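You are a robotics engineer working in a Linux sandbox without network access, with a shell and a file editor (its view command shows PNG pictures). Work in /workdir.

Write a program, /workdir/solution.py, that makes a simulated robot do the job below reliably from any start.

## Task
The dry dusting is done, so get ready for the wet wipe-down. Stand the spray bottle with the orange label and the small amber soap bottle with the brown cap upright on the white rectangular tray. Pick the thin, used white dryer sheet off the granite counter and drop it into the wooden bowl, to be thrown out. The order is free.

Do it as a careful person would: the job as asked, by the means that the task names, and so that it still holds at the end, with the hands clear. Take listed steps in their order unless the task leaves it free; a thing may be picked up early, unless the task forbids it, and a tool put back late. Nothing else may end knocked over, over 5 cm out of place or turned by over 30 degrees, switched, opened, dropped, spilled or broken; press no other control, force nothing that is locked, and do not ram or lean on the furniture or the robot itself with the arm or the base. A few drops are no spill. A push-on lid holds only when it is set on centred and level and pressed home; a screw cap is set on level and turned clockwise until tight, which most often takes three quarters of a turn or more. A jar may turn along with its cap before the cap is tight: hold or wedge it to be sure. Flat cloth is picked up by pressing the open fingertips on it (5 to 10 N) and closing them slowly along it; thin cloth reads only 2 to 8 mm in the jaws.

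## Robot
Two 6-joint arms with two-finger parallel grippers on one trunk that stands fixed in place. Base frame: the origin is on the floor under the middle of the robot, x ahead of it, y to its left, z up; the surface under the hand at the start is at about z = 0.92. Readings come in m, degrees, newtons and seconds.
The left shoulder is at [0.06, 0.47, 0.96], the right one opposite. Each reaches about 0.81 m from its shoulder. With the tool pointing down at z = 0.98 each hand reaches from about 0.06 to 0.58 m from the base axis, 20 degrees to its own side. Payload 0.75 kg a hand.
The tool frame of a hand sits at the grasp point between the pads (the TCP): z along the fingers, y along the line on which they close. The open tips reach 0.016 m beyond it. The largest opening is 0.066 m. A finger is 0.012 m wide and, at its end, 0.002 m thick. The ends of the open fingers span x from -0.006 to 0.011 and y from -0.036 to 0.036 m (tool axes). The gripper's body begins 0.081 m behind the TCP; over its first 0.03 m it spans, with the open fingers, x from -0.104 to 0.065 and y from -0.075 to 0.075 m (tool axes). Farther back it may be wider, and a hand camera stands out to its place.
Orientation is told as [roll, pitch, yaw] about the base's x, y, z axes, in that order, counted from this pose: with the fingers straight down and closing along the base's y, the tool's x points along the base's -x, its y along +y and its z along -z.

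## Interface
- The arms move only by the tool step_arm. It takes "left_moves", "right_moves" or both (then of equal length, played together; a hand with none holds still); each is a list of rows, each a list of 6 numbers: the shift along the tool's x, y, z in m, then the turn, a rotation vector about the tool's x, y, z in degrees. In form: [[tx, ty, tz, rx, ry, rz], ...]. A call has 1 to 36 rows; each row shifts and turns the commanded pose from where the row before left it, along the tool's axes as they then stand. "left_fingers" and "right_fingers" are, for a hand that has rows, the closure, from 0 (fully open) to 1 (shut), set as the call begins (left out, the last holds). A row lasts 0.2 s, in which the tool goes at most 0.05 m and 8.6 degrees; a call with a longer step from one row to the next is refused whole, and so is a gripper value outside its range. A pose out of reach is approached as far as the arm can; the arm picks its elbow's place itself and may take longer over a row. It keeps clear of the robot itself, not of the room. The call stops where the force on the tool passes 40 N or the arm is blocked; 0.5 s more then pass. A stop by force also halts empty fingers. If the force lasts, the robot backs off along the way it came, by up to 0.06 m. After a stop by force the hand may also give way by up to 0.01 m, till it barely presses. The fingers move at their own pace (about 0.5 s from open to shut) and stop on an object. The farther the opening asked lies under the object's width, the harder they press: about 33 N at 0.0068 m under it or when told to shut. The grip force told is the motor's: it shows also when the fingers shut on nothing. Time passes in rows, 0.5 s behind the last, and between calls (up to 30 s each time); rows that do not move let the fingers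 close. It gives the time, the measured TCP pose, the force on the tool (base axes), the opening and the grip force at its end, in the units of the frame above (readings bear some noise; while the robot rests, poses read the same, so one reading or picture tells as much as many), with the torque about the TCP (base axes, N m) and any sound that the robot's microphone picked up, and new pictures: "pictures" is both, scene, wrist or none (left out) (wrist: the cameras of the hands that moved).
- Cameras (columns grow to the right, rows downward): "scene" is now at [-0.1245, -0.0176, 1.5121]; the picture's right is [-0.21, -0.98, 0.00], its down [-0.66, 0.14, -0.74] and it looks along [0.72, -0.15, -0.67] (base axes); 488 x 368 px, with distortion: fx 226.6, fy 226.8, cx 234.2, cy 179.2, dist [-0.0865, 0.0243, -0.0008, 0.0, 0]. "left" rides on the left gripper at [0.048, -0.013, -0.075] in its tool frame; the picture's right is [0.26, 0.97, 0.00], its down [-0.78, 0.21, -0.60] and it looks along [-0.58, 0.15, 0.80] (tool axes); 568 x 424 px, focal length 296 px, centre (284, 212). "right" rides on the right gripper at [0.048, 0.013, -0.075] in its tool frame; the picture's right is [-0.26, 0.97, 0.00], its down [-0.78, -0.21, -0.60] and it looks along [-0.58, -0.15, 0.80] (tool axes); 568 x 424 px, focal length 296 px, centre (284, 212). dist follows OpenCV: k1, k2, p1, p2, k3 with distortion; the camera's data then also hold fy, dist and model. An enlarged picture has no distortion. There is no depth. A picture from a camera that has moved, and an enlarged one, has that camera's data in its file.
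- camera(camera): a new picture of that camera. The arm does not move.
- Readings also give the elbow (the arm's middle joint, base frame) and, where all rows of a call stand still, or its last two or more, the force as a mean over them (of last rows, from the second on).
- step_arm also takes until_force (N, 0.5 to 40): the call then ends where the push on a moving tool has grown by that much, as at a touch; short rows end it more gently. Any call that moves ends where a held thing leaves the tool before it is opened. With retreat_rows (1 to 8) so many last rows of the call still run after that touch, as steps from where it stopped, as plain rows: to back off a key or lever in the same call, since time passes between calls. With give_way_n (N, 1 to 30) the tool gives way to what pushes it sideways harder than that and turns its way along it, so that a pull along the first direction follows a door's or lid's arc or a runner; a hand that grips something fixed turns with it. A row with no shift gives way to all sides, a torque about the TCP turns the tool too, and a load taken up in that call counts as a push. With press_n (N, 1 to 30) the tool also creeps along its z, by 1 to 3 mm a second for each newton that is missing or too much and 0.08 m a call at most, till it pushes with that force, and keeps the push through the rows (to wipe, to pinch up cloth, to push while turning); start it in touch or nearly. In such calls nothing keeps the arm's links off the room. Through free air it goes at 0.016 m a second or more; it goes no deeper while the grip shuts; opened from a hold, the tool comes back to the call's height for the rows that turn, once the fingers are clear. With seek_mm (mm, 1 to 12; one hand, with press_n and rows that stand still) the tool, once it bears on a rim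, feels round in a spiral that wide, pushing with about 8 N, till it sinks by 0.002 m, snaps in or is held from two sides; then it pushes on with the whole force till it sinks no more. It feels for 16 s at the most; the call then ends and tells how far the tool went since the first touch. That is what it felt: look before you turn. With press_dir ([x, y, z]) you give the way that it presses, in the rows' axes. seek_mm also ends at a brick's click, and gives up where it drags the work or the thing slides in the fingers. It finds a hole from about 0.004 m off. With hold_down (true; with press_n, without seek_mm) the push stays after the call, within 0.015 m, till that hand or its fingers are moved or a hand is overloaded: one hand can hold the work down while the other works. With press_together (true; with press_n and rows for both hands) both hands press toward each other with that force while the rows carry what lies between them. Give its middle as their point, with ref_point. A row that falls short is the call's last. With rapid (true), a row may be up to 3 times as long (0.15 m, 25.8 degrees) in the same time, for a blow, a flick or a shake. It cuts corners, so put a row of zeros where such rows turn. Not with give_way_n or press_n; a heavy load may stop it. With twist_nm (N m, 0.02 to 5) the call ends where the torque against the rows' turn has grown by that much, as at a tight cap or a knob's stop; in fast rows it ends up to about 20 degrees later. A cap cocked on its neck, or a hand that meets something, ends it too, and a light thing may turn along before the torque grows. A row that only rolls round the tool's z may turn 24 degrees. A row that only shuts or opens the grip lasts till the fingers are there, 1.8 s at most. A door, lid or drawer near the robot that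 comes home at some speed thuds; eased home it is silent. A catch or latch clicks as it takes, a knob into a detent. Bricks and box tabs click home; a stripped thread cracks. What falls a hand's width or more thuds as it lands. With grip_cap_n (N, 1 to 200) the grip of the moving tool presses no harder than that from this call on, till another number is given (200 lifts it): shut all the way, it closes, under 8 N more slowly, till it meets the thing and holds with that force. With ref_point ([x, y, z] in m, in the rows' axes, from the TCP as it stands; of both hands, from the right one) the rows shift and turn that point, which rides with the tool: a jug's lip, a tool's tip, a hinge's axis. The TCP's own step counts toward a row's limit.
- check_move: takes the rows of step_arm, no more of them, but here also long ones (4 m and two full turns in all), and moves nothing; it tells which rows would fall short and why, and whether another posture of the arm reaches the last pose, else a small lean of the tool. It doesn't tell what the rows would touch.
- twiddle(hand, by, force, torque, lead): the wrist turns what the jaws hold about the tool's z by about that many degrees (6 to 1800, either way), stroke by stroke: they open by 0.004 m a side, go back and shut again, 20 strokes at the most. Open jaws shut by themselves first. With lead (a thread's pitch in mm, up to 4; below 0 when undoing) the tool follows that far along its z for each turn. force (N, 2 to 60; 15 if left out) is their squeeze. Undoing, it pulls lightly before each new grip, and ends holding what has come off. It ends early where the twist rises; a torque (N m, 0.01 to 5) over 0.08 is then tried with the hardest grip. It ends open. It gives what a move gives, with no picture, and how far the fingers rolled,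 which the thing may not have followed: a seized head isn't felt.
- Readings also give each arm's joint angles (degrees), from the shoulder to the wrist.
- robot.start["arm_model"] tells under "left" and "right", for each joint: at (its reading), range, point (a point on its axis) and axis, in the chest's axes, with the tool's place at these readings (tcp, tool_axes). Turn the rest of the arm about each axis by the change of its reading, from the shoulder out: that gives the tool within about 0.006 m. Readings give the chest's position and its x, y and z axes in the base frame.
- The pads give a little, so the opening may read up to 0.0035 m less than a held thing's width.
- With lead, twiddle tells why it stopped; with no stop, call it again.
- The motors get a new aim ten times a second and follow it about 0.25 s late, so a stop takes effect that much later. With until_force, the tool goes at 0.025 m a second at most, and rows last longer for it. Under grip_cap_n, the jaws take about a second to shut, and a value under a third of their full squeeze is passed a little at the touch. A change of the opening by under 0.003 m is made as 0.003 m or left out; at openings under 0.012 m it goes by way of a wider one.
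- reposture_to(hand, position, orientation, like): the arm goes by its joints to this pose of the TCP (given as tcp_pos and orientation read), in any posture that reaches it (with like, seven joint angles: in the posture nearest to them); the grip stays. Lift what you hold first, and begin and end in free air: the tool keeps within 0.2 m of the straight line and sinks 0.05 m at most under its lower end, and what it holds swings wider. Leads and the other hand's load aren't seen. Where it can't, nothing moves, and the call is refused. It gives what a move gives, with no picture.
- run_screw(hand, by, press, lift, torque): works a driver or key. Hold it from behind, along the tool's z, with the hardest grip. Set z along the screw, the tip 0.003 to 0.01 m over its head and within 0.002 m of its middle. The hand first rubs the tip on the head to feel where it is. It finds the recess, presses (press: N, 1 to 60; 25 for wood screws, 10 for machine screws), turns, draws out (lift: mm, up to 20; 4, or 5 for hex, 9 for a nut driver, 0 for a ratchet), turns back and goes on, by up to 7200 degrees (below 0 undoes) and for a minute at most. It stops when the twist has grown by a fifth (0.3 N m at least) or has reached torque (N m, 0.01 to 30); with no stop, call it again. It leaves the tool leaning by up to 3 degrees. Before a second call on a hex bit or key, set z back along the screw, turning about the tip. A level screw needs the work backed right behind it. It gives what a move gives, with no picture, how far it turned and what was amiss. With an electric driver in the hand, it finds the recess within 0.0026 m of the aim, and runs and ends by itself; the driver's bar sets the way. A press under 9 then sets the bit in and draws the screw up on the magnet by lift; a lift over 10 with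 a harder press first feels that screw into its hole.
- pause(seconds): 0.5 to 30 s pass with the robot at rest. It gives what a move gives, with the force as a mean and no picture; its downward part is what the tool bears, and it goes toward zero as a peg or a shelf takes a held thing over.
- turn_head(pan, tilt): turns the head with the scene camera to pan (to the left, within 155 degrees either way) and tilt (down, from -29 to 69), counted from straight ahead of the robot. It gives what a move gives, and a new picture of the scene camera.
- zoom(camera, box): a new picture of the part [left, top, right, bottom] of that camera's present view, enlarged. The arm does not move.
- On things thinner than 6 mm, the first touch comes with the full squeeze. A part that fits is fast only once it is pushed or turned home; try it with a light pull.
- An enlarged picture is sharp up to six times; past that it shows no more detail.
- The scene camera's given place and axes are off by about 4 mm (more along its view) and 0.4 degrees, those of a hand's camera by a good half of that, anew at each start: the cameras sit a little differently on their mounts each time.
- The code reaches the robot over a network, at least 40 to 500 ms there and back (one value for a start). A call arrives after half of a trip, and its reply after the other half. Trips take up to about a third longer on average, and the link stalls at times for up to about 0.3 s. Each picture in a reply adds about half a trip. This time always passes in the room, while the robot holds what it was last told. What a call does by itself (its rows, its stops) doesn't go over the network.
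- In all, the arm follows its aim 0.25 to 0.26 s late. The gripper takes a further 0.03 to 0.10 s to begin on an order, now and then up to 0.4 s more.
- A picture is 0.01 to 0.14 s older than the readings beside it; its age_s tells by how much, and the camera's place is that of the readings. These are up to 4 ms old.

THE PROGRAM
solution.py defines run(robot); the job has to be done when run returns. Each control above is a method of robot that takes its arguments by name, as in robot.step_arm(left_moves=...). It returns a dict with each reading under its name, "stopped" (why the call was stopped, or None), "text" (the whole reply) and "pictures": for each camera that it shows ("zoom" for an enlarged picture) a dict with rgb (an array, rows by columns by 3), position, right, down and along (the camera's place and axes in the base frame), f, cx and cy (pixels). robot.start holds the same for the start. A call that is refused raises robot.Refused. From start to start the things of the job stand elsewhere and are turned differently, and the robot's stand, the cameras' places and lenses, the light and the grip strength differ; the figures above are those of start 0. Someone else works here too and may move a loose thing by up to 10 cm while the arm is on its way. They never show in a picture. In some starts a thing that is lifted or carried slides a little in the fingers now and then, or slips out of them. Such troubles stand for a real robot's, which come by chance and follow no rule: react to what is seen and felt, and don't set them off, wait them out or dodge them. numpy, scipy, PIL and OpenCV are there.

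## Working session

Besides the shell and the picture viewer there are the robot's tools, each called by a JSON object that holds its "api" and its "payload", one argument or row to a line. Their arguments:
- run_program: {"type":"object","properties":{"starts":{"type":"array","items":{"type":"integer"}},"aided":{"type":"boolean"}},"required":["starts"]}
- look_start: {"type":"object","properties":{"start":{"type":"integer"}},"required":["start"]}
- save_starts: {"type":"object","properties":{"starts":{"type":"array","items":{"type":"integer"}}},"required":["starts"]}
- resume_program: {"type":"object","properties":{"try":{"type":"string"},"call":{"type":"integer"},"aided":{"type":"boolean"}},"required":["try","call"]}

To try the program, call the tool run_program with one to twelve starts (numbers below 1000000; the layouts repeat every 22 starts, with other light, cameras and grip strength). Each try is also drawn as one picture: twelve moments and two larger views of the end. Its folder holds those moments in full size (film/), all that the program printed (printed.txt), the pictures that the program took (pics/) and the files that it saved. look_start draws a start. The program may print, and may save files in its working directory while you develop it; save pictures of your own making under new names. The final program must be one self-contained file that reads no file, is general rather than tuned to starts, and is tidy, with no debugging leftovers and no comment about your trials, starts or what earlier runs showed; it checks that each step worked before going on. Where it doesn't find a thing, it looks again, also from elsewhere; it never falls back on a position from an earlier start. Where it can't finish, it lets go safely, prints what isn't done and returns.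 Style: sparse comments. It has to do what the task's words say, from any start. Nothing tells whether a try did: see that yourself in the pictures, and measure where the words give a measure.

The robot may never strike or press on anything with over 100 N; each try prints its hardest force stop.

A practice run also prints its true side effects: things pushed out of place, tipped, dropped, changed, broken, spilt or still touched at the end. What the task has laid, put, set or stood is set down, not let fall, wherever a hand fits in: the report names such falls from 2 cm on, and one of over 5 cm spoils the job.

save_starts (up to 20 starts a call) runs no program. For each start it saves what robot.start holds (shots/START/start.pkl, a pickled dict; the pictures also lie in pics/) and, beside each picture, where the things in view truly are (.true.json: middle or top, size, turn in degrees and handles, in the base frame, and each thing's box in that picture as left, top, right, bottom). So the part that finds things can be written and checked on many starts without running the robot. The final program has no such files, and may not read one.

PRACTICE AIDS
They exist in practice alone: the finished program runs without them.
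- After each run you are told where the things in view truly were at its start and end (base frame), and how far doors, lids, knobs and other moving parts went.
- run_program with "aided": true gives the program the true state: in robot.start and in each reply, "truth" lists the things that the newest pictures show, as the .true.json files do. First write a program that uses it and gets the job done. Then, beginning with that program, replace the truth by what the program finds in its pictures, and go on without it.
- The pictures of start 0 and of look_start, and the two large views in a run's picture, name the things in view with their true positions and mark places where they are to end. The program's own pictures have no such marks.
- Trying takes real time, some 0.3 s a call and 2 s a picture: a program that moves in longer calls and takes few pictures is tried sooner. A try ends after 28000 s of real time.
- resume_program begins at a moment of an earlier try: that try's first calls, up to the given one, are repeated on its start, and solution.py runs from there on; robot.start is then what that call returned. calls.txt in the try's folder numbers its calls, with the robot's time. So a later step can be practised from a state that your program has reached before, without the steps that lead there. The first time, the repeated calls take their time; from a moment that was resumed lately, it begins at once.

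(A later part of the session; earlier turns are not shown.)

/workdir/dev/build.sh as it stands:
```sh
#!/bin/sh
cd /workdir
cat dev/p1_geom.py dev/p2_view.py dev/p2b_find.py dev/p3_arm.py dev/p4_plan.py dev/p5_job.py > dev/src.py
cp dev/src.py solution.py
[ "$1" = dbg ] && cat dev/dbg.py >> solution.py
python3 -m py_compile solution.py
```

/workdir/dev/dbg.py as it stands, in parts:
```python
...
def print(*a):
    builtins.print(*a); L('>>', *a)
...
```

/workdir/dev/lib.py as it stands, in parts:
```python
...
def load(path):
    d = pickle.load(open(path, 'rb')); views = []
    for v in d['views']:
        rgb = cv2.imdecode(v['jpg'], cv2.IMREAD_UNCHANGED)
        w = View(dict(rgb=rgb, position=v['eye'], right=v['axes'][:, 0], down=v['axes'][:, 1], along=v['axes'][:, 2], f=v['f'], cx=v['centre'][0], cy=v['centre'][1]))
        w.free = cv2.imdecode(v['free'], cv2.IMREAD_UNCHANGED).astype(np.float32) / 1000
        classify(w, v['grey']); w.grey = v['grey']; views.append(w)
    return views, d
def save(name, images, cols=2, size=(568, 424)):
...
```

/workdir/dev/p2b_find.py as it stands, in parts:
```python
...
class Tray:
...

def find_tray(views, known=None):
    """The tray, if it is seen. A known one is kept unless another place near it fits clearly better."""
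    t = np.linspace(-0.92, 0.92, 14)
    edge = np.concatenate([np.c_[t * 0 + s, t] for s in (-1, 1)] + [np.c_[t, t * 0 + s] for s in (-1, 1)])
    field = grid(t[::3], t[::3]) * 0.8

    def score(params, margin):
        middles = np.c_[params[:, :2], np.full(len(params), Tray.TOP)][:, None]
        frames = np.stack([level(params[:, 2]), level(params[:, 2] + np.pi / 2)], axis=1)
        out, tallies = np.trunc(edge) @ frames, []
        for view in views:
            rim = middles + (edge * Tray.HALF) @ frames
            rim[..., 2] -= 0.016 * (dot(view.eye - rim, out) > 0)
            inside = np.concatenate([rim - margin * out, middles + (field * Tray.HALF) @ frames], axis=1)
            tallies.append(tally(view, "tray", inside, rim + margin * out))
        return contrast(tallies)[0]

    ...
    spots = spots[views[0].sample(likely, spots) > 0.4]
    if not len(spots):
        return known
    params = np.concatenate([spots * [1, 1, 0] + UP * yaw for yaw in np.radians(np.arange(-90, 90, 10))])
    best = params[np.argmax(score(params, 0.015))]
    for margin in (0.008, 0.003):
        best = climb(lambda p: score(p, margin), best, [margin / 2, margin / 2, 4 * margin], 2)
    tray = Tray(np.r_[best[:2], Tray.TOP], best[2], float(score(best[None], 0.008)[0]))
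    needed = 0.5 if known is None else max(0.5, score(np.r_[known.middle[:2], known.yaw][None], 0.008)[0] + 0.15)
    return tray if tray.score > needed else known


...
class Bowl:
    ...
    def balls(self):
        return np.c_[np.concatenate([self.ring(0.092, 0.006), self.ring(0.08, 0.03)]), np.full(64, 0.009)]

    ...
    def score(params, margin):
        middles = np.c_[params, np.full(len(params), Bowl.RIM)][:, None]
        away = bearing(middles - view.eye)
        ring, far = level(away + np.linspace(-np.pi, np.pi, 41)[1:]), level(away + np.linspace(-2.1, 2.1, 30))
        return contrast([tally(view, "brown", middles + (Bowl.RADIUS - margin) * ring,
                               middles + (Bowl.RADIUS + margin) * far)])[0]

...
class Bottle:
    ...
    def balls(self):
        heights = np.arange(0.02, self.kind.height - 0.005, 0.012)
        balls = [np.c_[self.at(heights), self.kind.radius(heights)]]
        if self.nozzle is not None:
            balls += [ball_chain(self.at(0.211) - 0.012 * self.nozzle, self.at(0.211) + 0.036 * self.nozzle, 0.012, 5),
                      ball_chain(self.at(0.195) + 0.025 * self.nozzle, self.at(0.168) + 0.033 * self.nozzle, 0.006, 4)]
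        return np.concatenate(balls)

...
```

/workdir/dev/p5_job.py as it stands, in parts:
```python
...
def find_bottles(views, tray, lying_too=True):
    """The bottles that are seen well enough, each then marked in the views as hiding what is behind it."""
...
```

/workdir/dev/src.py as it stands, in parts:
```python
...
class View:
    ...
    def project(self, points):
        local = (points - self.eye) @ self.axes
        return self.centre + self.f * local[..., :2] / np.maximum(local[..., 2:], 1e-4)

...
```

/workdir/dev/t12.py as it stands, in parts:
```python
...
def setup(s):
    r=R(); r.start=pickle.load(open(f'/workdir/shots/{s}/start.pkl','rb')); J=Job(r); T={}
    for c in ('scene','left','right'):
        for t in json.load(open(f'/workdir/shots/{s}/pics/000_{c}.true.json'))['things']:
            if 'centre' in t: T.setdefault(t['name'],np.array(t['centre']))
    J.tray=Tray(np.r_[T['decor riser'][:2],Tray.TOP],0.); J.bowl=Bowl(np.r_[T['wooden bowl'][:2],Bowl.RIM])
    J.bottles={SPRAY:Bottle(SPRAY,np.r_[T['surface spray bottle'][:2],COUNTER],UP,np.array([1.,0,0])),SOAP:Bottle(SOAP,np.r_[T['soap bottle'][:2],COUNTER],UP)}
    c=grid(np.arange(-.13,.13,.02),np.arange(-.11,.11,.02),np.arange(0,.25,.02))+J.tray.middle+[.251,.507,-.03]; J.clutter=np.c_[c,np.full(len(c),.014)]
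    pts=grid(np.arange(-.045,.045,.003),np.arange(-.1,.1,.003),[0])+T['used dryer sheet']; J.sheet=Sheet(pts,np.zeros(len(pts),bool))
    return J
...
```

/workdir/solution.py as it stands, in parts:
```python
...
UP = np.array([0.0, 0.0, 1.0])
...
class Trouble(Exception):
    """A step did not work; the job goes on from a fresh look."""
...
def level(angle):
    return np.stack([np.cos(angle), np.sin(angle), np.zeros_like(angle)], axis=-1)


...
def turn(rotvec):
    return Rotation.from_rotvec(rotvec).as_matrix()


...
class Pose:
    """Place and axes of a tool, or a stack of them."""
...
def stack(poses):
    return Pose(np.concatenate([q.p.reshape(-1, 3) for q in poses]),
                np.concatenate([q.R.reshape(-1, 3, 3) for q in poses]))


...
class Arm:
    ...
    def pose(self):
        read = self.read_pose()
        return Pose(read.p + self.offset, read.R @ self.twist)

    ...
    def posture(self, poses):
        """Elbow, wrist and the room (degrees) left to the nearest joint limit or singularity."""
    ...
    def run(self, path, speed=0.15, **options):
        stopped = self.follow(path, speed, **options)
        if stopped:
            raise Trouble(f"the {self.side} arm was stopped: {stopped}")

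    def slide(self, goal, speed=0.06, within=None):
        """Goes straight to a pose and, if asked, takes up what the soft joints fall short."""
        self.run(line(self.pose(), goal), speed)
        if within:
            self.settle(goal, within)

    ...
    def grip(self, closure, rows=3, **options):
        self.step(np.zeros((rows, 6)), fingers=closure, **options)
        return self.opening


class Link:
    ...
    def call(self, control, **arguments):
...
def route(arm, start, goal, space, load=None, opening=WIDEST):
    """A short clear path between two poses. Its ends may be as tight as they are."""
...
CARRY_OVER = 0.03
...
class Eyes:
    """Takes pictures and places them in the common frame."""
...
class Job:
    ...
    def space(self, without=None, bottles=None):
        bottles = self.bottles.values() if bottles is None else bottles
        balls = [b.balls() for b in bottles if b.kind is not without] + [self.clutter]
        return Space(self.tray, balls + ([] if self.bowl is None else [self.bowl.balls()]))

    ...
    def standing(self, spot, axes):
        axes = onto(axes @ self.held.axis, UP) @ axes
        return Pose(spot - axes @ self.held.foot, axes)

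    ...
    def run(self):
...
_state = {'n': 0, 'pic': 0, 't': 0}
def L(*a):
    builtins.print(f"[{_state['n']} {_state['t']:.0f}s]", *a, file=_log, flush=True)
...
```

View /workdir/pics/a.png

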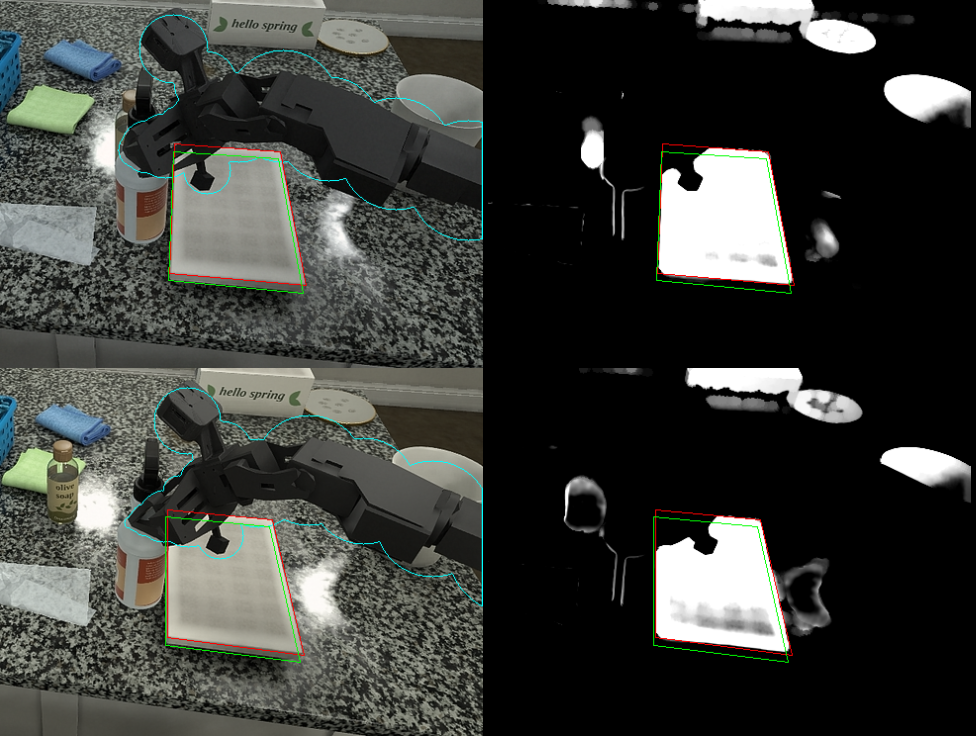

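```bash
cd /workdir/dev && export OMP_NUM_THREADS=1 && cat t16.py | head -30; cat > t24.py <<'EOF'
from lib import *
import json, inspect
def truth(s):
    for f in glob.glob(f'/workdir/shots/{s % 22}/pics/*scene*.true.json'):
        for t in (lambda j: j if isinstance(j, list) else j.get('things', j))(json.load(open(f))):
            if t['name'] == 'decor riser' and 'top' in t: return np.array(t['top'])
code = inspect.getsource(src.find_tray)
fs = {}
for drop in (0.0, 0.006, 0.016):
    g = dict(src.__dict__); exec(code.replace('0.016 *', f'{drop} *'), g); fs[drop] = g['find_tray']
res = {}
for f in sorted(glob.glob('/workdir/runs/00[78]*/v*_tray.pkl') + glob.glob('/workdir/runs/00[78]*/v*_survey.pkl')):
    s = int(f.split('start')[1].split('/')[0]); views, d = load(f); T = truth(s)
    if 'survey' in f: find_bottles(views, None, lying_too=False)
    for drop, fn in fs.items():
        t = fn(views)
        res.setdefault((f[-10:-4], drop), []).append([np.nan]*4 if t is None else [*(t.middle - T)[:2]*1000, np.degrees(t.yaw), t.score])
for k, v in res.items():
    v = np.array(v); print(k, len(v), 'none', np.isnan(v[:,0]).sum(), 'med', np.nanmedian(v, 0).round(2), 'p90', np.nanpercentile(np.abs(v[:, :3]), 90, axis=0).round(1), 'min score', np.nanmin(v[:,3]).round(2))
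EOF
head -c 600 ../shots/3/pics/*scene*.true.json; time python3 t24.py
```

```text
# perception regression over saved surveys: t16.py glob
import json, time, re
from lib import *
from t12 import setup
from multiprocessing import Pool
def one(f):
    start = int(re.search(r'start(\d+)', f).group(1)); J = setup(start % 22); T = copy(J); views, d = load(f); t = time.time()
    J.read_views(views); e = lambda a, b: ((a - b)[:2] * 1000).round().astype(int)
    o = f[14:-11] + (' tray None' if J.tray is None else f' tray {e(J.tray.middle, T.tray.middle)} {np.degrees(J.tray.yaw):.0f} {J.tray.score:.2f}')
    o += ' bowl None' if J.bowl is None else f' bowl {e(J.bowl.middle, T.bowl.middle)} {J.bowl.score:.2f}'
    for k in (SPRAY, SOAP):
        b = J.bottles.get(k); o += f' | {k.name[:4]} ' + ('NONE' if b is None else f"{'ON' if J.is_placed(k) else e(b.foot, T.bottles[k].foot)} {'' if b.upright else 'LYING '}{b.score:.2f}" + (f' n{np.degrees(bearing(b.nozzle)):.0f}' if k is SPRAY else ''))
    o += ' | sheet ' + ('NONE' if J.sheet is None else f'{e(J.sheet.middle, T.sheet.middle)} {len(J.sheet.points)*9e-6:.4f} in {J.sheet.in_bowl.mean():.2f}')
    return o + f' {time.time()-t:.1f}s'
if __name__ == '__main__':
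    fs = sorted(f for g in sys.argv[1:] for f in glob.glob(f'/workdir/runs/{g}_survey.pkl'))
    for o in Pool(2).map(one, fs): print(o)
{"time_s": 0.0, "things": [{"name": "surface spray bottle", "centre": [0.34, 0.08, 1.011], "size": [0.065, 0.062, 0.182], "yaw": 180.0, "tilt": 0, "foot_top_z": [0.92, 1.102], "box": [251, 130, 274, 176]}, {"name": "decor riser", "top": [0.42, -0.05, 0.959], "size": [0.24, 0.15], "yaw": 0.0}, {"name": "soap bottle", "centre": [0.483, 0.194, 0.99], "size": [0.052, 0.051, 0.141], "yaw": 31.0, "tilt": 0, "foot_top_z": [0.92, 1.061], "box": [232, 107, 248, 138]}, {"name": "used dryer sheet", "centre": [0.371, 0.246, 0.925], "corners": [[0.348, 0.352, 0.929], [0.313, 0.143, 0.928], [0.43, 0.149, 0.('survey', 0.0) 65 none 0 med [-1.5  -0.75  0.    0.83] p90 [4.6 3.3 0.6] min score 0.59
('survey', 0.006) 65 none 0 med [1.25 0.25 0.11 0.86] p90 [2.  2.9 0.7] min score 0.68
('survey', 0.016) 65 none 0 med [ 3.5  -0.5   0.11  0.76] p90 [5.3 3.3 0.6] min score 0.58
('5_tray', 0.0) 6 none 0 med [-2.12 -2.   -0.11  0.76] p90 [149.5 224.9  30.5] min score 0.62
('5_tray', 0.006) 6 none 0 med [ 1.75 -2.12  0.29  0.77] p90 [142.9 221.6  16. ] min score 0.51
('5_tray', 0.016) 6 none 1 med [ 9.5  -1.   -0.34  0.74] p90 [11.2  2.9  1. ] min score 0.57
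('9_tray', 0.0) 6 none 0 med [-1.62 -0.75  0.52  0.84] p90 [287.4 446.   51.6] min score 0.57
('9_tray', 0.006) 6 none 1 med [ 3.25 -0.5   0.34  0.91] p90 [175.4 266.2  22.1] min score 0.53
('9_tray', 0.016) 6 none 1 med [12.5  -1.25  0.    0.88] p90 [174.7 269.7  30.9] min score 0.5
('7_tray', 0.0) 9 none 1 med [-1.25 -1.75  0.    0.77] p90 [295.2 447.2  65.7] min score 0.52
('7_tray', 0.006) 9 none 1 med [ 3.25 -1.87  0.17  0.76] p90 [294.2 447.9  66.4] min score 0.52
('7_tray', 0.016) 9 none 1 med [10.38 -3.5   0.52  0.77] p90 [295.3 450.2  68.2] min score 0.52
('1_tray', 0.0) 9 none 2 med [-3.    0.    0.34  0.66] p90 [296.1 448.1  67.4] min score 0.52
('1_tray', 0.006) 9 none 2 med [ 3.   -1.25  0.23  0.72] p90 [290.4 445.4  60.9] min score 0.51
('1_tray', 0.016) 9 none 2 med [ 9.   -3.5   0.34  0.68] p90 [296.  451.6  69.7] min score 0.52
('8_tray', 0.0) 7 none 0 med [0.5  1.   0.8  0.93] p90 [269.7 418.2  31.5] min score 0.55
('8_tray', 0.006) 7 none 0 med [4.75 0.5  0.69 0.93] p90 [272.6 420.8  32. ] min score 0.52
('8_tray', 0.016) 7 none 1 med [12.13  0.38  0.4   0.97] p90 [142.1 205.5  16.6] min score 0.66
('2_tray', 0.0) 9 none 4 med [0.   1.25 0.15 0.78] p90 [5.  2.5 0.8] min score 0.61
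('2_tray', 0.006) 9 none 4 med [ 3.   -0.25  0.    0.8 ] p90 [3.3 2.6 0.8] min score 0.61
('2_tray', 0.016) 9 none 6 med [11.75  0.5   0.    0.89] p90 [12.   3.3  0.8] min score 0.77
('3_tray', 0.0) 2 none 0 med [ 140.38 -223.75   23.78    0.71] p90 [253.4 403.   42.4] min score 0.57
('3_tray', 0.006) 2 none 1 med [ 4.25 -0.25  0.11  0.84] p90 [4.3 0.2 0.1] min score 0.84
('3_tray', 0.016) 2 none 0 med [ 147.88 -224.62   25.4     0.62] p90 [255.6 403.7  45.6] min score 0.5
('6_tray', 0.0) 4 none 0 med [-0.12  1.63  0.52  0.74] p90 [201.1 305.2  35.7] min score 0.57
('6_tray', 0.006) 4 none 0 med [1.75 1.38 0.34 0.85] p90 [3.1 3.  1.2] min score 0.67
('6_tray', 0.016) 4 none 0 med [8.5  1.13 0.8  0.79] p90 [10.   2.5  1.1] min score 0.68
('0_tray', 0.0) 3 none 1 med [ 140.38 -218.37   23.67    0.65] p90 [256.2 391.1  43.2] min score 0.57
('0_tray', 0.006) 3 none 2 med [ 1.5  -3.75 -0.23  0.72] p90 [1.5 3.7 0.2] min score 0.72
('0_tray', 0.016) 3 none 1 med [ 151.   -220.25   31.53    0.59] p90 [264.2 396.5  55.8] min score 0.53
('4_tray', 0.0) 2 none 0 med [ 134.25 -214.25   17.01    0.59] p90 [245.4 386.2  29.7] min score 0.55
('4_tray', 0.006) 2 none 0 med [ 140.   -220.75   16.43    0.57] p90 [250.6 395.2  29.7] min score 0.53
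('4_tray', 0.016) 2 none 0 med [ 141.25 -222.75    9.11    0.55] p90 [247.5 394.1  16. ] min score 0.51
real	2m59.542s
user	3m1.680s
sys	0m3.207s
```

```bash
cd /workdir/dev && export OMP_NUM_THREADS=1 && python3 - <<'EOF'
s = open('p2b_find.py').read()
s = s.replace("rim[..., 2] -= 0.016 *", "rim[..., 2] -= 0.005 *")
s = s.replace("else max(0.5, score(", "else max(0.62, score(")
open('p2b_find.py', 'w').write(s)
EOF
cat > topple.py <<'EOF'

# ---- practice: let each bottle fall over once on its way
_carry = Job.carry
_done = set()
def _topple(self, arm, spot, axes):
    kind = self.held.kind
    if kind in _done or kind.name.split()[0] not in WHICH:
        return _carry(self, arm, spot, axes)
    _done.add(kind)
    dice = np.random.default_rng(int(self.link.robot.start['pictures']['scene']['rgb'].sum()) + len(_done))
    goal = self.standing(spot + CARRY_OVER * UP, axes)
    path = route(arm, arm.pose(), goal, self.space(kind), self.held.balls(), arm.opening)
    arm.run(path[:max(2, int(len(path.p) * dice.uniform(0.05, 0.7)))], 0.1)
    now = arm.pose()
    for _ in range(50):
        tilted = Pose(now.p, turn(level(dice.uniform(-3.14, 3.14)) * np.radians(TILT)) @ now.R)
        if arm.posture(stack([tilted]))[2][0] > 3: break
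    arm.slide(tilted); arm.grip(0.0, rows=8)
    raise Trouble('practice drop')
Job.carry = _topple
_look = Job.look
def _look2(self, **k):
    _look(self, **k)
    for t in self.link.last.get('truth', []):
        if t['name'] in ('surface spray bottle', 'soap bottle'): L('TRUE', t['name'], t.get('centre'), 'yaw', t.get('yaw'), 'tilt', t.get('tilt'))
Job.look = _look2
_pan = Eyes.panorama
def _pan2(self):
    r = _pan(self); self.link.call('camera', camera='scene'); _state['truth'] = self.link.last.get('truth'); return r
EOF
./build.sh dbg && cat topple.py >> ../solution.py && echo "WHICH, TILT = ('spray', 'soap'), 22" >> ../solution.py && python3 -m py_compile ../solution.py
```

```text
(no output)
```

{"api": "run_program", "payload": {
  "starts": [37,38,39],
  "aided": true
}}

```text
start 37: the program ran to its end; ended at 349 s after 245 calls; force stops 0; side effects: soap tipped; picture: runs/009_start37/film.png
truly, at the start (base frame, m): surface spray bottle middle [0.34, 0.03, 1.011], turned 180.0 degrees; decor riser top [0.42, -0.1, 0.959], turned 0.0 degrees; soap bottle middle [0.531, 0.058, 0.99], turned 115.0 degrees; used dryer sheet middle [0.371, 0.196, 0.925], its own corners [[0.339, 0.082, 0.933], [0.43, 0.099, 0.92], [0.392, 0.277, 0.955], [0.411, 0.268, 0.932]], 62% lying open; wooden bowl middle [0.406, 0.53, 0.946], turned 11.0 degrees; surface spray head middle [0.346, 0.03, 1.039], turned 180.0 degrees; flip lid middle [0.531, 0.058, 1.067], turned to -0.0 degrees (shut 0.0, open 150.0); cap middle [0.531, 0.058, 1.055], turned 115.0 degrees; countertop bin middle [0.565, -0.405, 0.995], turned 0.0 degrees; decor riser middle [0.42, -0.1, 0.94], turned 0.0 degrees; window spray bottle middle [0.598, 0.468, 1.032], turned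 4.0 degrees; microfibre rag middle [0.664, 0.217, 0.927], its own corners [[0.737, 0.249, 0.933], [0.722, 0.274, 0.928], [0.729, 0.274, 0.923], [0.728, 0.261, 0.935]], 26% lying open
truly, at the end (base frame, m): surface spray bottle middle [0.47, -0.089, 1.051], turned 47.0 degrees; decor riser top [0.42, -0.1, 0.959], turned 0.0 degrees; soap bottle middle [0.597, 0.133, 0.945], turned 148.0 degrees; used dryer sheet middle [0.403, 0.533, 0.937], its own corners [[0.41, 0.454, 0.959], [0.466, 0.489, 0.963], [0.412, 0.577, 0.965], [0.431, 0.58, 0.94]], 38% lying open; wooden bowl middle [0.406, 0.53, 0.946], turned 11.0 degrees; window spray nozzle middle [0.546, 0.464, 1.166], turned to -0.0 degrees (shut -90.0, open 0.0); window spray trigger middle [0.561, 0.465, 1.137], turned to -0.0 degrees (shut 0.0, open 17.0); window spray head middle [0.59, 0.467, 1.061], turned 4.0 degrees; surface spray nozzle middle [0.442, -0.118, 1.171], turned to -0.0 degrees (shut -90.0, open 0.0); surface spray trigger middle [0.45, -0.109, 1.143], turned to -0.0 degrees (shut 0.0, open 17.0); countertop bin middle [0.565, -0.405, 0.995], turned 0.0 degrees; surface spray head middle [0.466, -0.093, 1.079], turned 47.0 degrees; degreaser spray nozzle middle [0.666, 0.425, 1.166], turned to -90.0 degrees (shut -90.0, open 0.0); window spray bottle middle [0.598, 0.468, 1.032], turned 4.0 degrees; degreaser spray trigger middle [0.669, 0.437, 1.139], turned to -0.0 degrees (shut 0.0, open 17.0); degreaser spray head middle [0.674, 0.458, 1.058], turned 76.0 degrees
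truly, parts that move: flip lid turns from 0 (shut) to 150 (open) degrees: -0 at the start, -0 to -0 on the way, 0 at the end; window spray trigger turns from 0 (shut) to 17 (open) degrees: -0 at the start, -0 to -0 on the way, -0 at the end; degreaser spray trigger turns from 0 (shut) to 17 (open) degrees: -0 at the start, -0 to -0 on the way, -0 at the end; window spray nozzle turns from -90 (shut) to 0 (open) degrees: -0 at the start, -0 to -0 on the way, -0 at the end; degreaser spray nozzle turns from -90 (shut) to 0 (open) degrees: -90 at the start, -90 to -90 on the way, -90 at the end; surface spray nozzle turns from -90 (shut) to 0 (open) degrees: -0 at the start, -0 to -0 on the way, -0 at the end; surface spray trigger turns from 0 (shut) to 17 (open) degrees: -0 at the start, -0 to -0 on the way, -0 at the end; refill spray trigger turns from 0 (shut) to 17 (open) degrees: -0 at the start, -0 to -0 on the way, -0 at the end
the right hand takes the spray bottle
practice drop
the left hand takes the spray bottle
the left hand takes the soap bottle
practice drop
the left hand takes the dryer sheet
not done: the soap bottle is not seen standing on the tray

start 38: the program ran to its end; ended at 462 s after 288 calls; force stops 0; side effects: green spray tipped; soap tipped; green spray/cap is still touched; green spray was dropped, not set down; soap was dropped, not set down; picture: runs/009_start38/film.png
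truly, at the start (base frame, m): surface spray bottle middle [0.44, -0.17, 1.011], turned 180.0 degrees; decor riser top [0.52, -0.3, 0.959], turned 0.0 degrees; soap bottle middle [0.636, -0.149, 0.99], turned -42.0 degrees; used dryer sheet middle [0.471, -0.004, 0.925], its own corners [[0.439, -0.118, 0.933], [0.53, -0.101, 0.92], [0.492, 0.077, 0.955], [0.511, 0.068, 0.932]], 62% lying open; wooden bowl middle [0.448, 0.296, 0.946], turned -59.0 degrees; surface spray head middle [0.446, -0.17, 1.039], turned 180.0 degrees; surface spray nozzle middle [0.481, -0.17, 1.131], turned to -0.0 degrees (shut -90.0, open 0.0); decor riser middle [0.52, -0.3, 0.94], turned 0.0 degrees; flip lid middle [0.636, -0.149, 1.067], turned to -0.0 degrees (shut 0.0, open 150.0); cap middle [0.636, -0.149, 1.055], turned -42.0 degrees; window spray nozzle middle [0.646, 0.264, 1.166], turned to -0.0 degrees (shut -90.0, open 0.0); window spray trigger middle [0.661, 0.265, 1.137], turned to -0.0 degrees (shut 0.0, open 17.0); window spray head middle [0.69, 0.267, 1.061], turned 4.0 degrees
truly, at the end (base frame, m): surface spray bottle middle [0.238, -0.225, 0.911], turned 0.0 degrees; decor riser top [0.52, -0.3, 0.959], turned 0.0 degrees; soap bottle middle [0.737, -0.134, 0.945], turned 159.0 degrees; used dryer sheet middle [0.426, 0.299, 0.944], its own corners [[0.455, 0.225, 0.944], [0.491, 0.263, 0.942], [0.445, 0.333, 0.972], [0.456, 0.339, 0.95]], 36% lying open; wooden bowl middle [0.448, 0.296, 0.946], turned -59.0 degrees; decor riser middle [0.52, -0.3, 0.94], turned 0.0 degrees; window spray nozzle middle [0.646, 0.264, 1.166], turned to -0.0 degrees (shut -90.0, open 0.0); surface spray trigger middle [0.143, -0.226, 0.896], turned to -0.0 degrees (shut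 0.0, open 17.0)
truly, parts that move: surface spray nozzle turns from -90 (shut) to 0 (open) degrees: -0 at the start, -0 to -0 on the way, -0 at the end; flip lid turns from 0 (shut) to 150 (open) degrees: -0 at the start, -0 to -0 on the way, -0 at the end; window spray nozzle turns from -90 (shut) to 0 (open) degrees: -0 at the start, -0 to -0 on the way, -0 at the end; window spray trigger turns from 0 (shut) to 17 (open) degrees: -0 at the start, -0 to -0 on the way, -0 at the end; surface spray trigger turns from 0 (shut) to 17 (open) degrees: -0 at the start, -0 to -0 on the way, -0 at the end; box flap turns from 0 (shut) to 170 (open) degrees: -0 at the start, -0 to -0 on the way, -0 at the end; degreaser spray nozzle turns from -90 (shut) to 0 (open) degrees: -90 at the start, -90 to -90 on the way, -90 at the end; degreaser spray trigger turns from 0 (shut) to 17 (open) degrees: -0 at the start, -0 to -0 on the way, -0 at the end
the right hand takes the soap bottle
practice drop
the right hand takes the spray bottle
practice drop
the right hand takes the spray bottle
the spray bottle is not where it was
the right hand takes the spray bottle
the spray bottle is not where it was
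the left hand takes the dryer sheet
the right hand takes the spray bottle
the spray bottle is not where it was
the right hand takes the spray bottle
the spray bottle is not where it was
not done: the spray bottle is not seen standing on the tray; the soap bottle is not seen standing on the tray

start 39: the program ran to its end; ended at 357 s after 248 calls; force stops 0; side effects: soap tipped; picture: runs/009_start39/film.png
truly, at the start (base frame, m): surface spray bottle middle [0.44, -0.17, 1.011], turned 180.0 degrees; decor riser top [0.52, -0.3, 0.959], turned 0.0 degrees; soap bottle middle [0.642, -0.094, 0.99], turned -174.0 degrees; used dryer sheet middle [0.471, -0.004, 0.925], its own corners [[0.439, -0.118, 0.933], [0.53, -0.101, 0.92], [0.492, 0.077, 0.955], [0.511, 0.068, 0.932]], 62% lying open; wooden bowl middle [0.479, 0.34, 0.946], turned -88.0 degrees; surface spray head middle [0.446, -0.17, 1.039], turned 180.0 degrees; surface spray nozzle middle [0.481, -0.17, 1.131], turned to -0.0 degrees (shut -90.0, open 0.0); decor riser middle [0.52, -0.3, 0.94], turned 0.0 degrees; flip lid middle [0.642, -0.094, 1.067], turned to -0.0 degrees (shut 0.0, open 150.0); cap middle [0.642, -0.094, 1.055], turned -174.0 degrees; window spray nozzle middle [0.646, 0.264, 1.166], turned to -0.0 degrees (shut -90.0, open 0.0); window spray trigger middle [0.661, 0.265, 1.137], turned to -0.0 degrees (shut 0.0, open 17.0); window spray head middle [0.69, 0.267, 1.061], turned 4.0 degrees
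truly, at the end (base frame, m): surface spray bottle middle [0.47, -0.299, 1.051], turned 121.0 degrees; decor riser top [0.52, -0.3, 0.959], turned 0.0 degrees; soap bottle middle [0.596, -0.097, 0.945], turned -136.0 degrees; used dryer sheet middle [0.458, 0.344, 0.946], its own corners [[0.503, 0.272, 0.943], [0.533, 0.326, 0.959], [0.469, 0.384, 0.976], [0.478, 0.387, 0.958]], 37% lying open; wooden bowl middle [0.479, 0.34, 0.946], turned -88.0 degrees; surface spray nozzle middle [0.492, -0.334, 1.171], turned to -0.0 degrees (shut -90.0, open 0.0); surface spray head middle [0.473, -0.304, 1.079], turned 121.0 degrees; surface spray trigger middle [0.485, -0.323, 1.143], turned to -0.0 degrees (shut 0.0, open 17.0); decor riser middle [0.52, -0.3, 0.94], turned 0.0 degrees; window spray nozzle middle [0.646, 0.264, 1.166], turned to -0.0 degrees (shut -90.0, open 0.0)
truly, parts that move: surface spray nozzle turns from -90 (shut) to 0 (open) degrees: -0 at the start, -0 to -0 on the way, -0 at the end; flip lid turns from 0 (shut) to 150 (open) degrees: -0 at the start, -0 to -0 on the way, -0 at the end; window spray nozzle turns from -90 (shut) to 0 (open) degrees: -0 at the start, -0 to -0 on the way, -0 at the end; window spray trigger turns from 0 (shut) to 17 (open) degrees: -0 at the start, -0 to -0 on the way, -0 at the end; surface spray trigger turns from 0 (shut) to 17 (open) degrees: -0 at the start, -0 to -0 on the way, -0 at the end; degreaser spray trigger turns from 0 (shut) to 17 (open) degrees: -0 at the start, -0 to -0 on the way, -0 at the end; box flap turns from 0 (shut) to 170 (open) degrees: -0 at the start, -0 to -0 on the way, -0 at the end
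the right hand takes the spray bottle
practice drop
the right hand takes the soap bottle
practice drop
the right hand takes the spray bottle
the left hand takes the dryer sheet
not done: the soap bottle is not seen standing on the tray
```

```bash
cd /workdir/runs && for s in 37 38 39; do echo == $s; grep -E -A2 'LOOK' 009_start$s/log.txt | grep -vE '^--|PLAN|TRUE|step' | sed -E 's/tray Tray.*clutter/../' | cut -c1-130; grep -E 'PLAN' 009_start$s/log.txt | cut -c1-170; done
```

```text
== 37
[11 8s] LOOK {'thorough': False} .. 3600 
     spray bottle foot [0.339 0.028 0.92 ] axis [0. 0. 1.] noz [1.   0.06 0.  ] s 0.86
     soap bottle foot [0.53   0.0555 0.92  ] axis [0. 0. 1.] noz None s 1.00
[69 90s] LOOK {'thorough': False} .. 2955 
     spray bottle foot [0.3873 0.045  0.9505] axis [0.13 0.99 0.  ] noz [ 0.99 -0.13  0.08] s 0.71
     soap bottle foot [0.5305 0.055  0.92  ] axis [0. 0. 1.] noz None s 0.96
[112 154s] LOOK {'thorough': False} .. 2897 
     spray bottle foot [ 0.469  -0.0915  0.959 ] axis [0. 0. 1.] noz [-0.59 -0.81  0.  ] s 0.83
     soap bottle foot [0.53   0.0555 0.92  ] axis [0. 0. 1.] noz None s 1.02
[183 244s] LOOK {'thorough': False} .. 1975 
     spray bottle foot [ 0.4665 -0.0925  0.959 ] axis [0. 0. 1.] noz [-0.72 -0.69  0.  ] s 0.82
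     soap bottle foot [0.5605 0.0706 0.9475] axis [ 0.5   0.87 -0.02] noz None s 0.51
[223 318s] LOOK {'thorough': False} .. 2213 
     spray bottle foot [ 0.467 -0.092  0.959] axis [0. 0. 1.] noz [-0.59 -0.81  0.  ] s 0.84
     soap bottle foot [0.5583 0.0701 0.949 ] axis [ 0.53  0.85 -0.06] noz None s 0.53
[245 349s] LOOK {'thorough': True} .. 1932 
     spray bottle foot [ 0.4665 -0.092   0.959 ] axis [0. 0. 1.] noz [-0.72 -0.69  0.  ] s 0.83
     soap bottle foot [0.5578 0.0696 0.949 ] axis [ 0.53  0.85 -0.06] noz None s 0.53
[11 8s] PLAN ('right', 'spray bottle', 0.23, 'z', array([ 0.5 ,  0.61, -0.62]), 'to', array([ 0.4722, -0.1022,  0.959 ]), array([ 0.59,  0.52, -0.62]))
[69 90s] PLAN ('left', 'spray bottle', 0.82, 'z', array([ 0.27, -0.38, -0.88]), 'to', array([ 0.4727, -0.1024,  0.959 ]), array([ 0.41, -0.85, -0.34]))
[112 154s] PLAN ('left', 'soap bottle', 0.15, 'z', array([ 0.54, -0.48, -0.69]), 'to', array([ 0.3633, -0.1025,  0.959 ]), array([ 0.53, -0.48, -0.69]))
[183 244s] PLAN None
[223 318s] PLAN None
[245 349s] PLAN None
== 38
[11 8s] LOOK {'thorough': False} .. 3616 
     spray bottle foot [ 0.441 -0.17   0.92 ] axis [0. 0. 1.] noz [1.   0.06 0.  ] s 0.81
     soap bottle foot [ 0.6355 -0.1475  0.92  ] axis [0. 0. 1.] noz None s 1.02
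[63 88s] LOOK {'thorough': False} .. 2999 
     spray bottle foot [ 0.4405 -0.1685  0.92  ] axis [0. 0. 1.] noz [1.   0.06 0.  ] s 0.78
     soap bottle foot [ 0.7117 -0.1988  0.9445] axis [0.33 0.94 0.  ] noz None s 0.62
[121 164s] LOOK {'thorough': False} .. 3085 
     spray bottle foot [ 0.3025 -0.2256  0.9333] axis [-0.99  0.14  0.02] noz [ 0.08  0.72 -0.69] s 0.51
     soap bottle foot [ 0.7119 -0.1989  0.9445] axis [0.33 0.94 0.  ] noz None s 0.63
[147 209s] LOOK {'thorough': False} .. 3039 
     spray bottle foot [ 0.3045 -0.2226  0.949 ] axis [-0.99  0.14  0.  ] noz [ 0.11  0.83 -0.55] s 0.47
     soap bottle foot [ 0.7114 -0.1995  0.946 ] axis [ 0.34  0.94 -0.02] noz None s 0.63
[173 256s] LOOK {'thorough': False} .. 3009 
     soap bottle foot [ 0.7128 -0.199   0.9445] axis [0.32 0.95 0.  ] noz None s 0.63
[214 334s] LOOK {'thorough': False} .. 2915 
     spray bottle foot [ 0.3044 -0.2222  0.9504] axis [-0.99  0.11 -0.08] noz [ 0.14  0.82 -0.55] s 0.51
     soap bottle foot [ 0.711  -0.1987  0.9445] axis [0.33 0.94 0.  ] noz None s 0.63
[240 380s] LOOK {'thorough': False} .. 2999 
     spray bottle foot [ 0.303  -0.2254  0.9333] axis [-0.99  0.13  0.02] noz [ 0.08  0.72 -0.69] s 0.50
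     soap bottle foot [ 0.712  -0.1987  0.946 ] axis [ 0.33  0.94 -0.02] noz None s 0.63
[266 426s] LOOK {'thorough': False} .. 3005 
     spray bottle foot [ 0.301  -0.2239  0.9437] axis [-0.99  0.13 -0.02] noz [ 0.12  0.83 -0.55] s 0.48
     soap bottle foot [ 0.7128 -0.199   0.946 ] axis [ 0.32  0.95 -0.02] noz None s 0.62
[288 462s] LOOK {'thorough': True} .. 2997 
     spray bottle foot [ 0.2987 -0.2242  0.9445] axis [-0.99  0.15  0.  ] noz [ 0.11  0.72 -0.69] s 0.45
     soap bottle foot [ 0.7113 -0.1986  0.946 ] axis [ 0.34  0.94 -0.02] noz None s 0.64
[11 8s] PLAN ('right', 'soap bottle', 0.27, 'z', array([ 0.37,  0.62, -0.69]), 'to', array([ 0.5765, -0.2987,  0.959 ]), array([ 0.68,  0.23, -0.69]))
[63 88s] PLAN ('right', 'spray bottle', 20.07, 'z', array([ 0.62,  0.49, -0.62]), 'to', array([ 0.467 , -0.3003,  0.959 ]), array([ 0.73,  0.3 , -0.62]))
[121 164s] PLAN ('right', 'spray bottle', 21.05, 'z', array([ 0.32, -0.04, -0.95]), 'to', array([ 0.4668, -0.2995,  0.959 ]), array([ 0.94,  0.04, -0.34]))
[147 209s] PLAN ('right', 'spray bottle', 20.35, 'z', array([ 0.33, -0.13, -0.94]), 'to', array([ 0.4668, -0.2992,  0.959 ]), array([ 0.94,  0.05, -0.34]))
[173 256s] PLAN None
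[214 334s] PLAN ('right', 'spray bottle', 20.62, 'z', array([ 0.25, -0.03, -0.97]), 'to', array([ 0.4668, -0.2992,  0.959 ]), array([ 0.98,  0.05, -0.17]))
[240 380s] PLAN ('right', 'spray bottle', 21.05, 'z', array([ 0.32, -0.04, -0.95]), 'to', array([ 0.4668, -0.2993,  0.959 ]), array([ 0.94,  0.05, -0.34]))
[266 426s] PLAN None
[288 462s] PLAN None
== 39
[11 8s] LOOK {'thorough': False} .. 3103 
     spray bottle foot [ 0.44   -0.1695  0.92  ] axis [0. 0. 1.] noz [ 0.99 -0.11  0.  ] s 0.86
     soap bottle foot [ 0.641  -0.0945  0.92  ] axis [0. 0. 1.] noz None s 0.96
[70 86s] LOOK {'thorough': False} .. 2891 
     spray bottle foot [ 0.5293 -0.1735  0.9483] axis [-0.88  0.47  0.02] noz [ 0.46  0.88 -0.13] s 0.87
     soap bottle foot [ 0.6405 -0.0935  0.92  ] axis [0. 0. 1.] noz None s 0.92
[128 167s] LOOK {'thorough': False} .. 2937 
     spray bottle foot [ 0.5293 -0.1735  0.9483] axis [-0.88  0.47  0.02] noz [ 0.46  0.88 -0.13] s 0.88
     soap bottle foot [ 0.6447 -0.1488  0.946 ] axis [-0.69  0.72 -0.02] noz None s 0.90
[185 253s] LOOK {'thorough': False} .. 3128 
     spray bottle foot [ 0.4705 -0.2965  0.959 ] axis [0. 0. 1.] noz [ 0.4  -0.92  0.  ] s 0.86
     soap bottle foot [ 0.6455 -0.1475  0.9445] axis [-0.7   0.71  0.  ] noz None s 0.91
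[226 327s] LOOK {'thorough': False} .. 3101 
     spray bottle foot [ 0.4705 -0.2965  0.959 ] axis [0. 0. 1.] noz [ 0.4  -0.92  0.  ] s 0.86
     soap bottle foot [ 0.6455 -0.1475  0.946 ] axis [-0.7   0.71 -0.02] noz None s 0.92
[248 356s] LOOK {'thorough': True} .. 3094 
     spray bottle foot [ 0.4705 -0.2965  0.959 ] axis [0. 0. 1.] noz [ 0.4  -0.92  0.  ] s 0.86
     soap bottle foot [ 0.6432 -0.1483  0.946 ] axis [-0.69  0.72 -0.02] noz None s 0.92
[11 8s] PLAN ('right', 'spray bottle', 0.34, 'z', array([ 0.62,  0.49, -0.62]), 'to', array([ 0.575 , -0.3002,  0.959 ]), array([ 0.75,  0.25, -0.62]))
[70 86s] PLAN ('right', 'soap bottle', 0.54, 'z', array([ 0.49,  0.65, -0.59]), 'to', array([ 0.5747, -0.3004,  0.959 ]), array([ 0.71,  0.38, -0.59]))
[128 167s] PLAN ('right', 'spray bottle', 20.28, 'z', array([ 0.57,  0.03, -0.82]), 'to', array([ 0.4648, -0.3005,  0.959 ]), array([ 0.84,  0.19, -0.5 ]))
[185 253s] PLAN None
[226 327s] PLAN None
[248 356s] PLAN None
```

```bash
cd /workdir/dev && export OMP_NUM_THREADS=1 && cat > t25.py <<'EOF'
from lib import *
ims = []
for run in sys.argv[1:]:
    f = sorted(glob.glob(f'/workdir/runs/{run}/v*_survey.pkl'))[-1]; views, d = load(f); v = views[0]
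    c = v.project(np.array([0.5, -0.02, 0.92])).astype(int); ims.append(v.rgb[max(c[1]-220,0):c[1]+260, max(c[0]-330,0):c[0]+330])
save('a', ims, cols=3, size=(560, 408))
EOF
python3 t25.py 009_start37 009_start38 009_start39
```

```text
(no output)
```

View /workdir/pics/a.png

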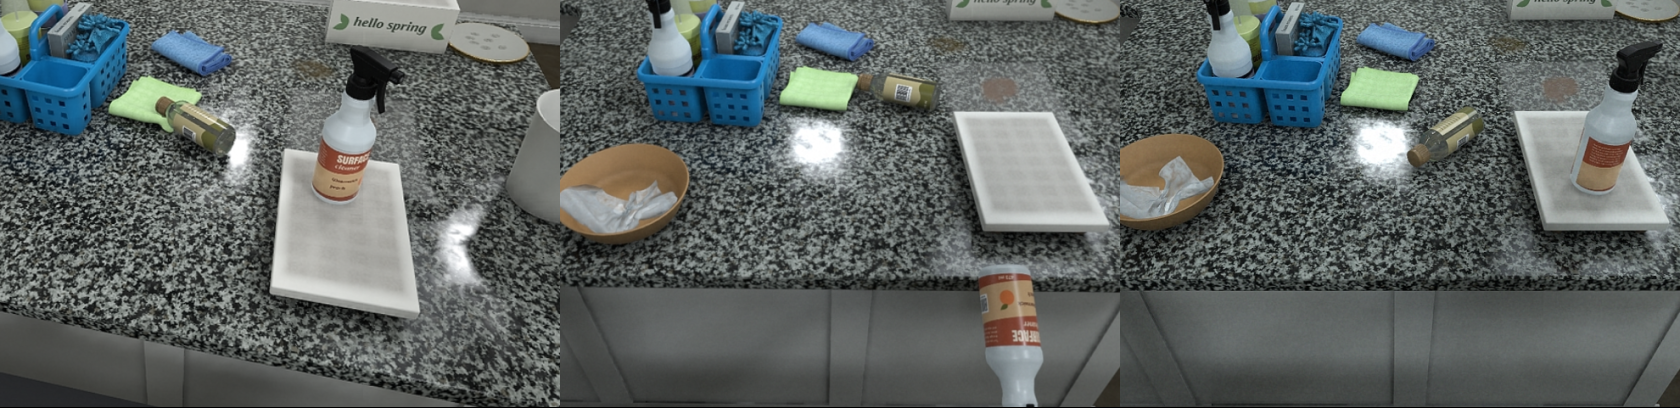

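```bash
cd /workdir/dev && export OMP_NUM_THREADS=1 && sed -n 1,45p t12.py && python3 - <<'EOF'
from t12 import setup
J = setup(0); a = J.arms[0]; print(a.shoulder, a.upper, a.fore, a.hand)
EOF
```

```text
# offline planning check on the true layouts, optionally with one thing moved
import json, time
from lib import *
from multiprocessing import Pool
class R: pass
def setup(s):
    r=R(); r.start=pickle.load(open(f'/workdir/shots/{s}/start.pkl','rb')); J=Job(r); T={}
    for c in ('scene','left','right'):
        for t in json.load(open(f'/workdir/shots/{s}/pics/000_{c}.true.json'))['things']:
            if 'centre' in t: T.setdefault(t['name'],np.array(t['centre']))
    J.tray=Tray(np.r_[T['decor riser'][:2],Tray.TOP],0.); J.bowl=Bowl(np.r_[T['wooden bowl'][:2],Bowl.RIM])
    J.bottles={SPRAY:Bottle(SPRAY,np.r_[T['surface spray bottle'][:2],COUNTER],UP,np.array([1.,0,0])),SOAP:Bottle(SOAP,np.r_[T['soap bottle'][:2],COUNTER],UP)}
    c=grid(np.arange(-.13,.13,.02),np.arange(-.11,.11,.02),np.arange(0,.25,.02))+J.tray.middle+[.251,.507,-.03]; J.clutter=np.c_[c,np.full(len(c),.014)]
    pts=grid(np.arange(-.045,.045,.003),np.arange(-.1,.1,.003),[0])+T['used dryer sheet']; J.sheet=Sheet(pts,np.zeros(len(pts),bool))
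    return J
def sim(J,o):
    t=time.time()
    for k in range(4):
        if all(J.is_placed(q) for q in (SPRAY,SOAP)): break
        p=J.choose_transfer()
        if p is None: o+=' NONE'; break
        a=p.arm; kind=p.bottle.kind
        try:
            r1=route(a,a.rest,vantage(p.grasp,p.bottle),J.space()); r2=route(a,p.grasp.shifted(.069*UP),p.release.shifted(.03*UP),J.space(kind),p.bottle.moved(p.grasp,TOOL).balls(),.04)
            J.bottles[kind]=p.placed; r3=route(a,p.release.backed(.1),a.rest,J.space())
            o+=f' | {kind.name[:4]} {a.side[0]} c{p.cost:.1f} dip{np.degrees(np.arcsin(-p.release.R[2,2])):.0f} h{np.degrees(bearing(p.grasp.R[:,2])):.0f}>{np.degrees(bearing(p.release.R[:,2])):.0f} {(p.placed.foot-J.tray.middle)[:2].round(3)} up{r2.p[:,2].max()-r2.p[0,2]:.2f}'
        except Trouble as e: o+=f' TROUBLE {e}'; J.bottles[kind]=p.placed
    q=J.choose_pinch()
    if q is None: o+=' | NONE sheet'
    else:
        hi,lo=into_bowl(q.arm,J.bowl,J.space())
        o+=f' | {q.arm.side[0]} dip{np.degrees(np.arcsin(-q.pose.R[2,2])):.0f} al{abs(q.pose.R[1,1]):.1f} {(q.pose.p-J.sheet.middle)[:2].round(3)} bowl dip{np.degrees(np.arcsin(-lo.R[2,2])):.0f} z{lo.p[2]:.3f}'
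    return o+f' {time.time()-t:.1f}s'
def one(s): return sim(setup(s),f'{s}:')
if __name__=='__main__':
    for o in Pool().map(one,range(22)): print(o)
    J=setup(0)
    for arm in J.arms:
        for ahead, inward, heading, dip in ((0.24, 0.2, 0.7, 80), (0.32, 0.02, 1.4, 72)):
            print(arm.posture(Pose(arm.shoulder + [ahead, -inward * arm.outward, 0.26], tool_axes(-heading * arm.outward, np.radians(dip))))[2])
[0.0599 0.4701 0.96  ] 0.30585202304382425 0.2999424944885269 0.19980490484470093
```

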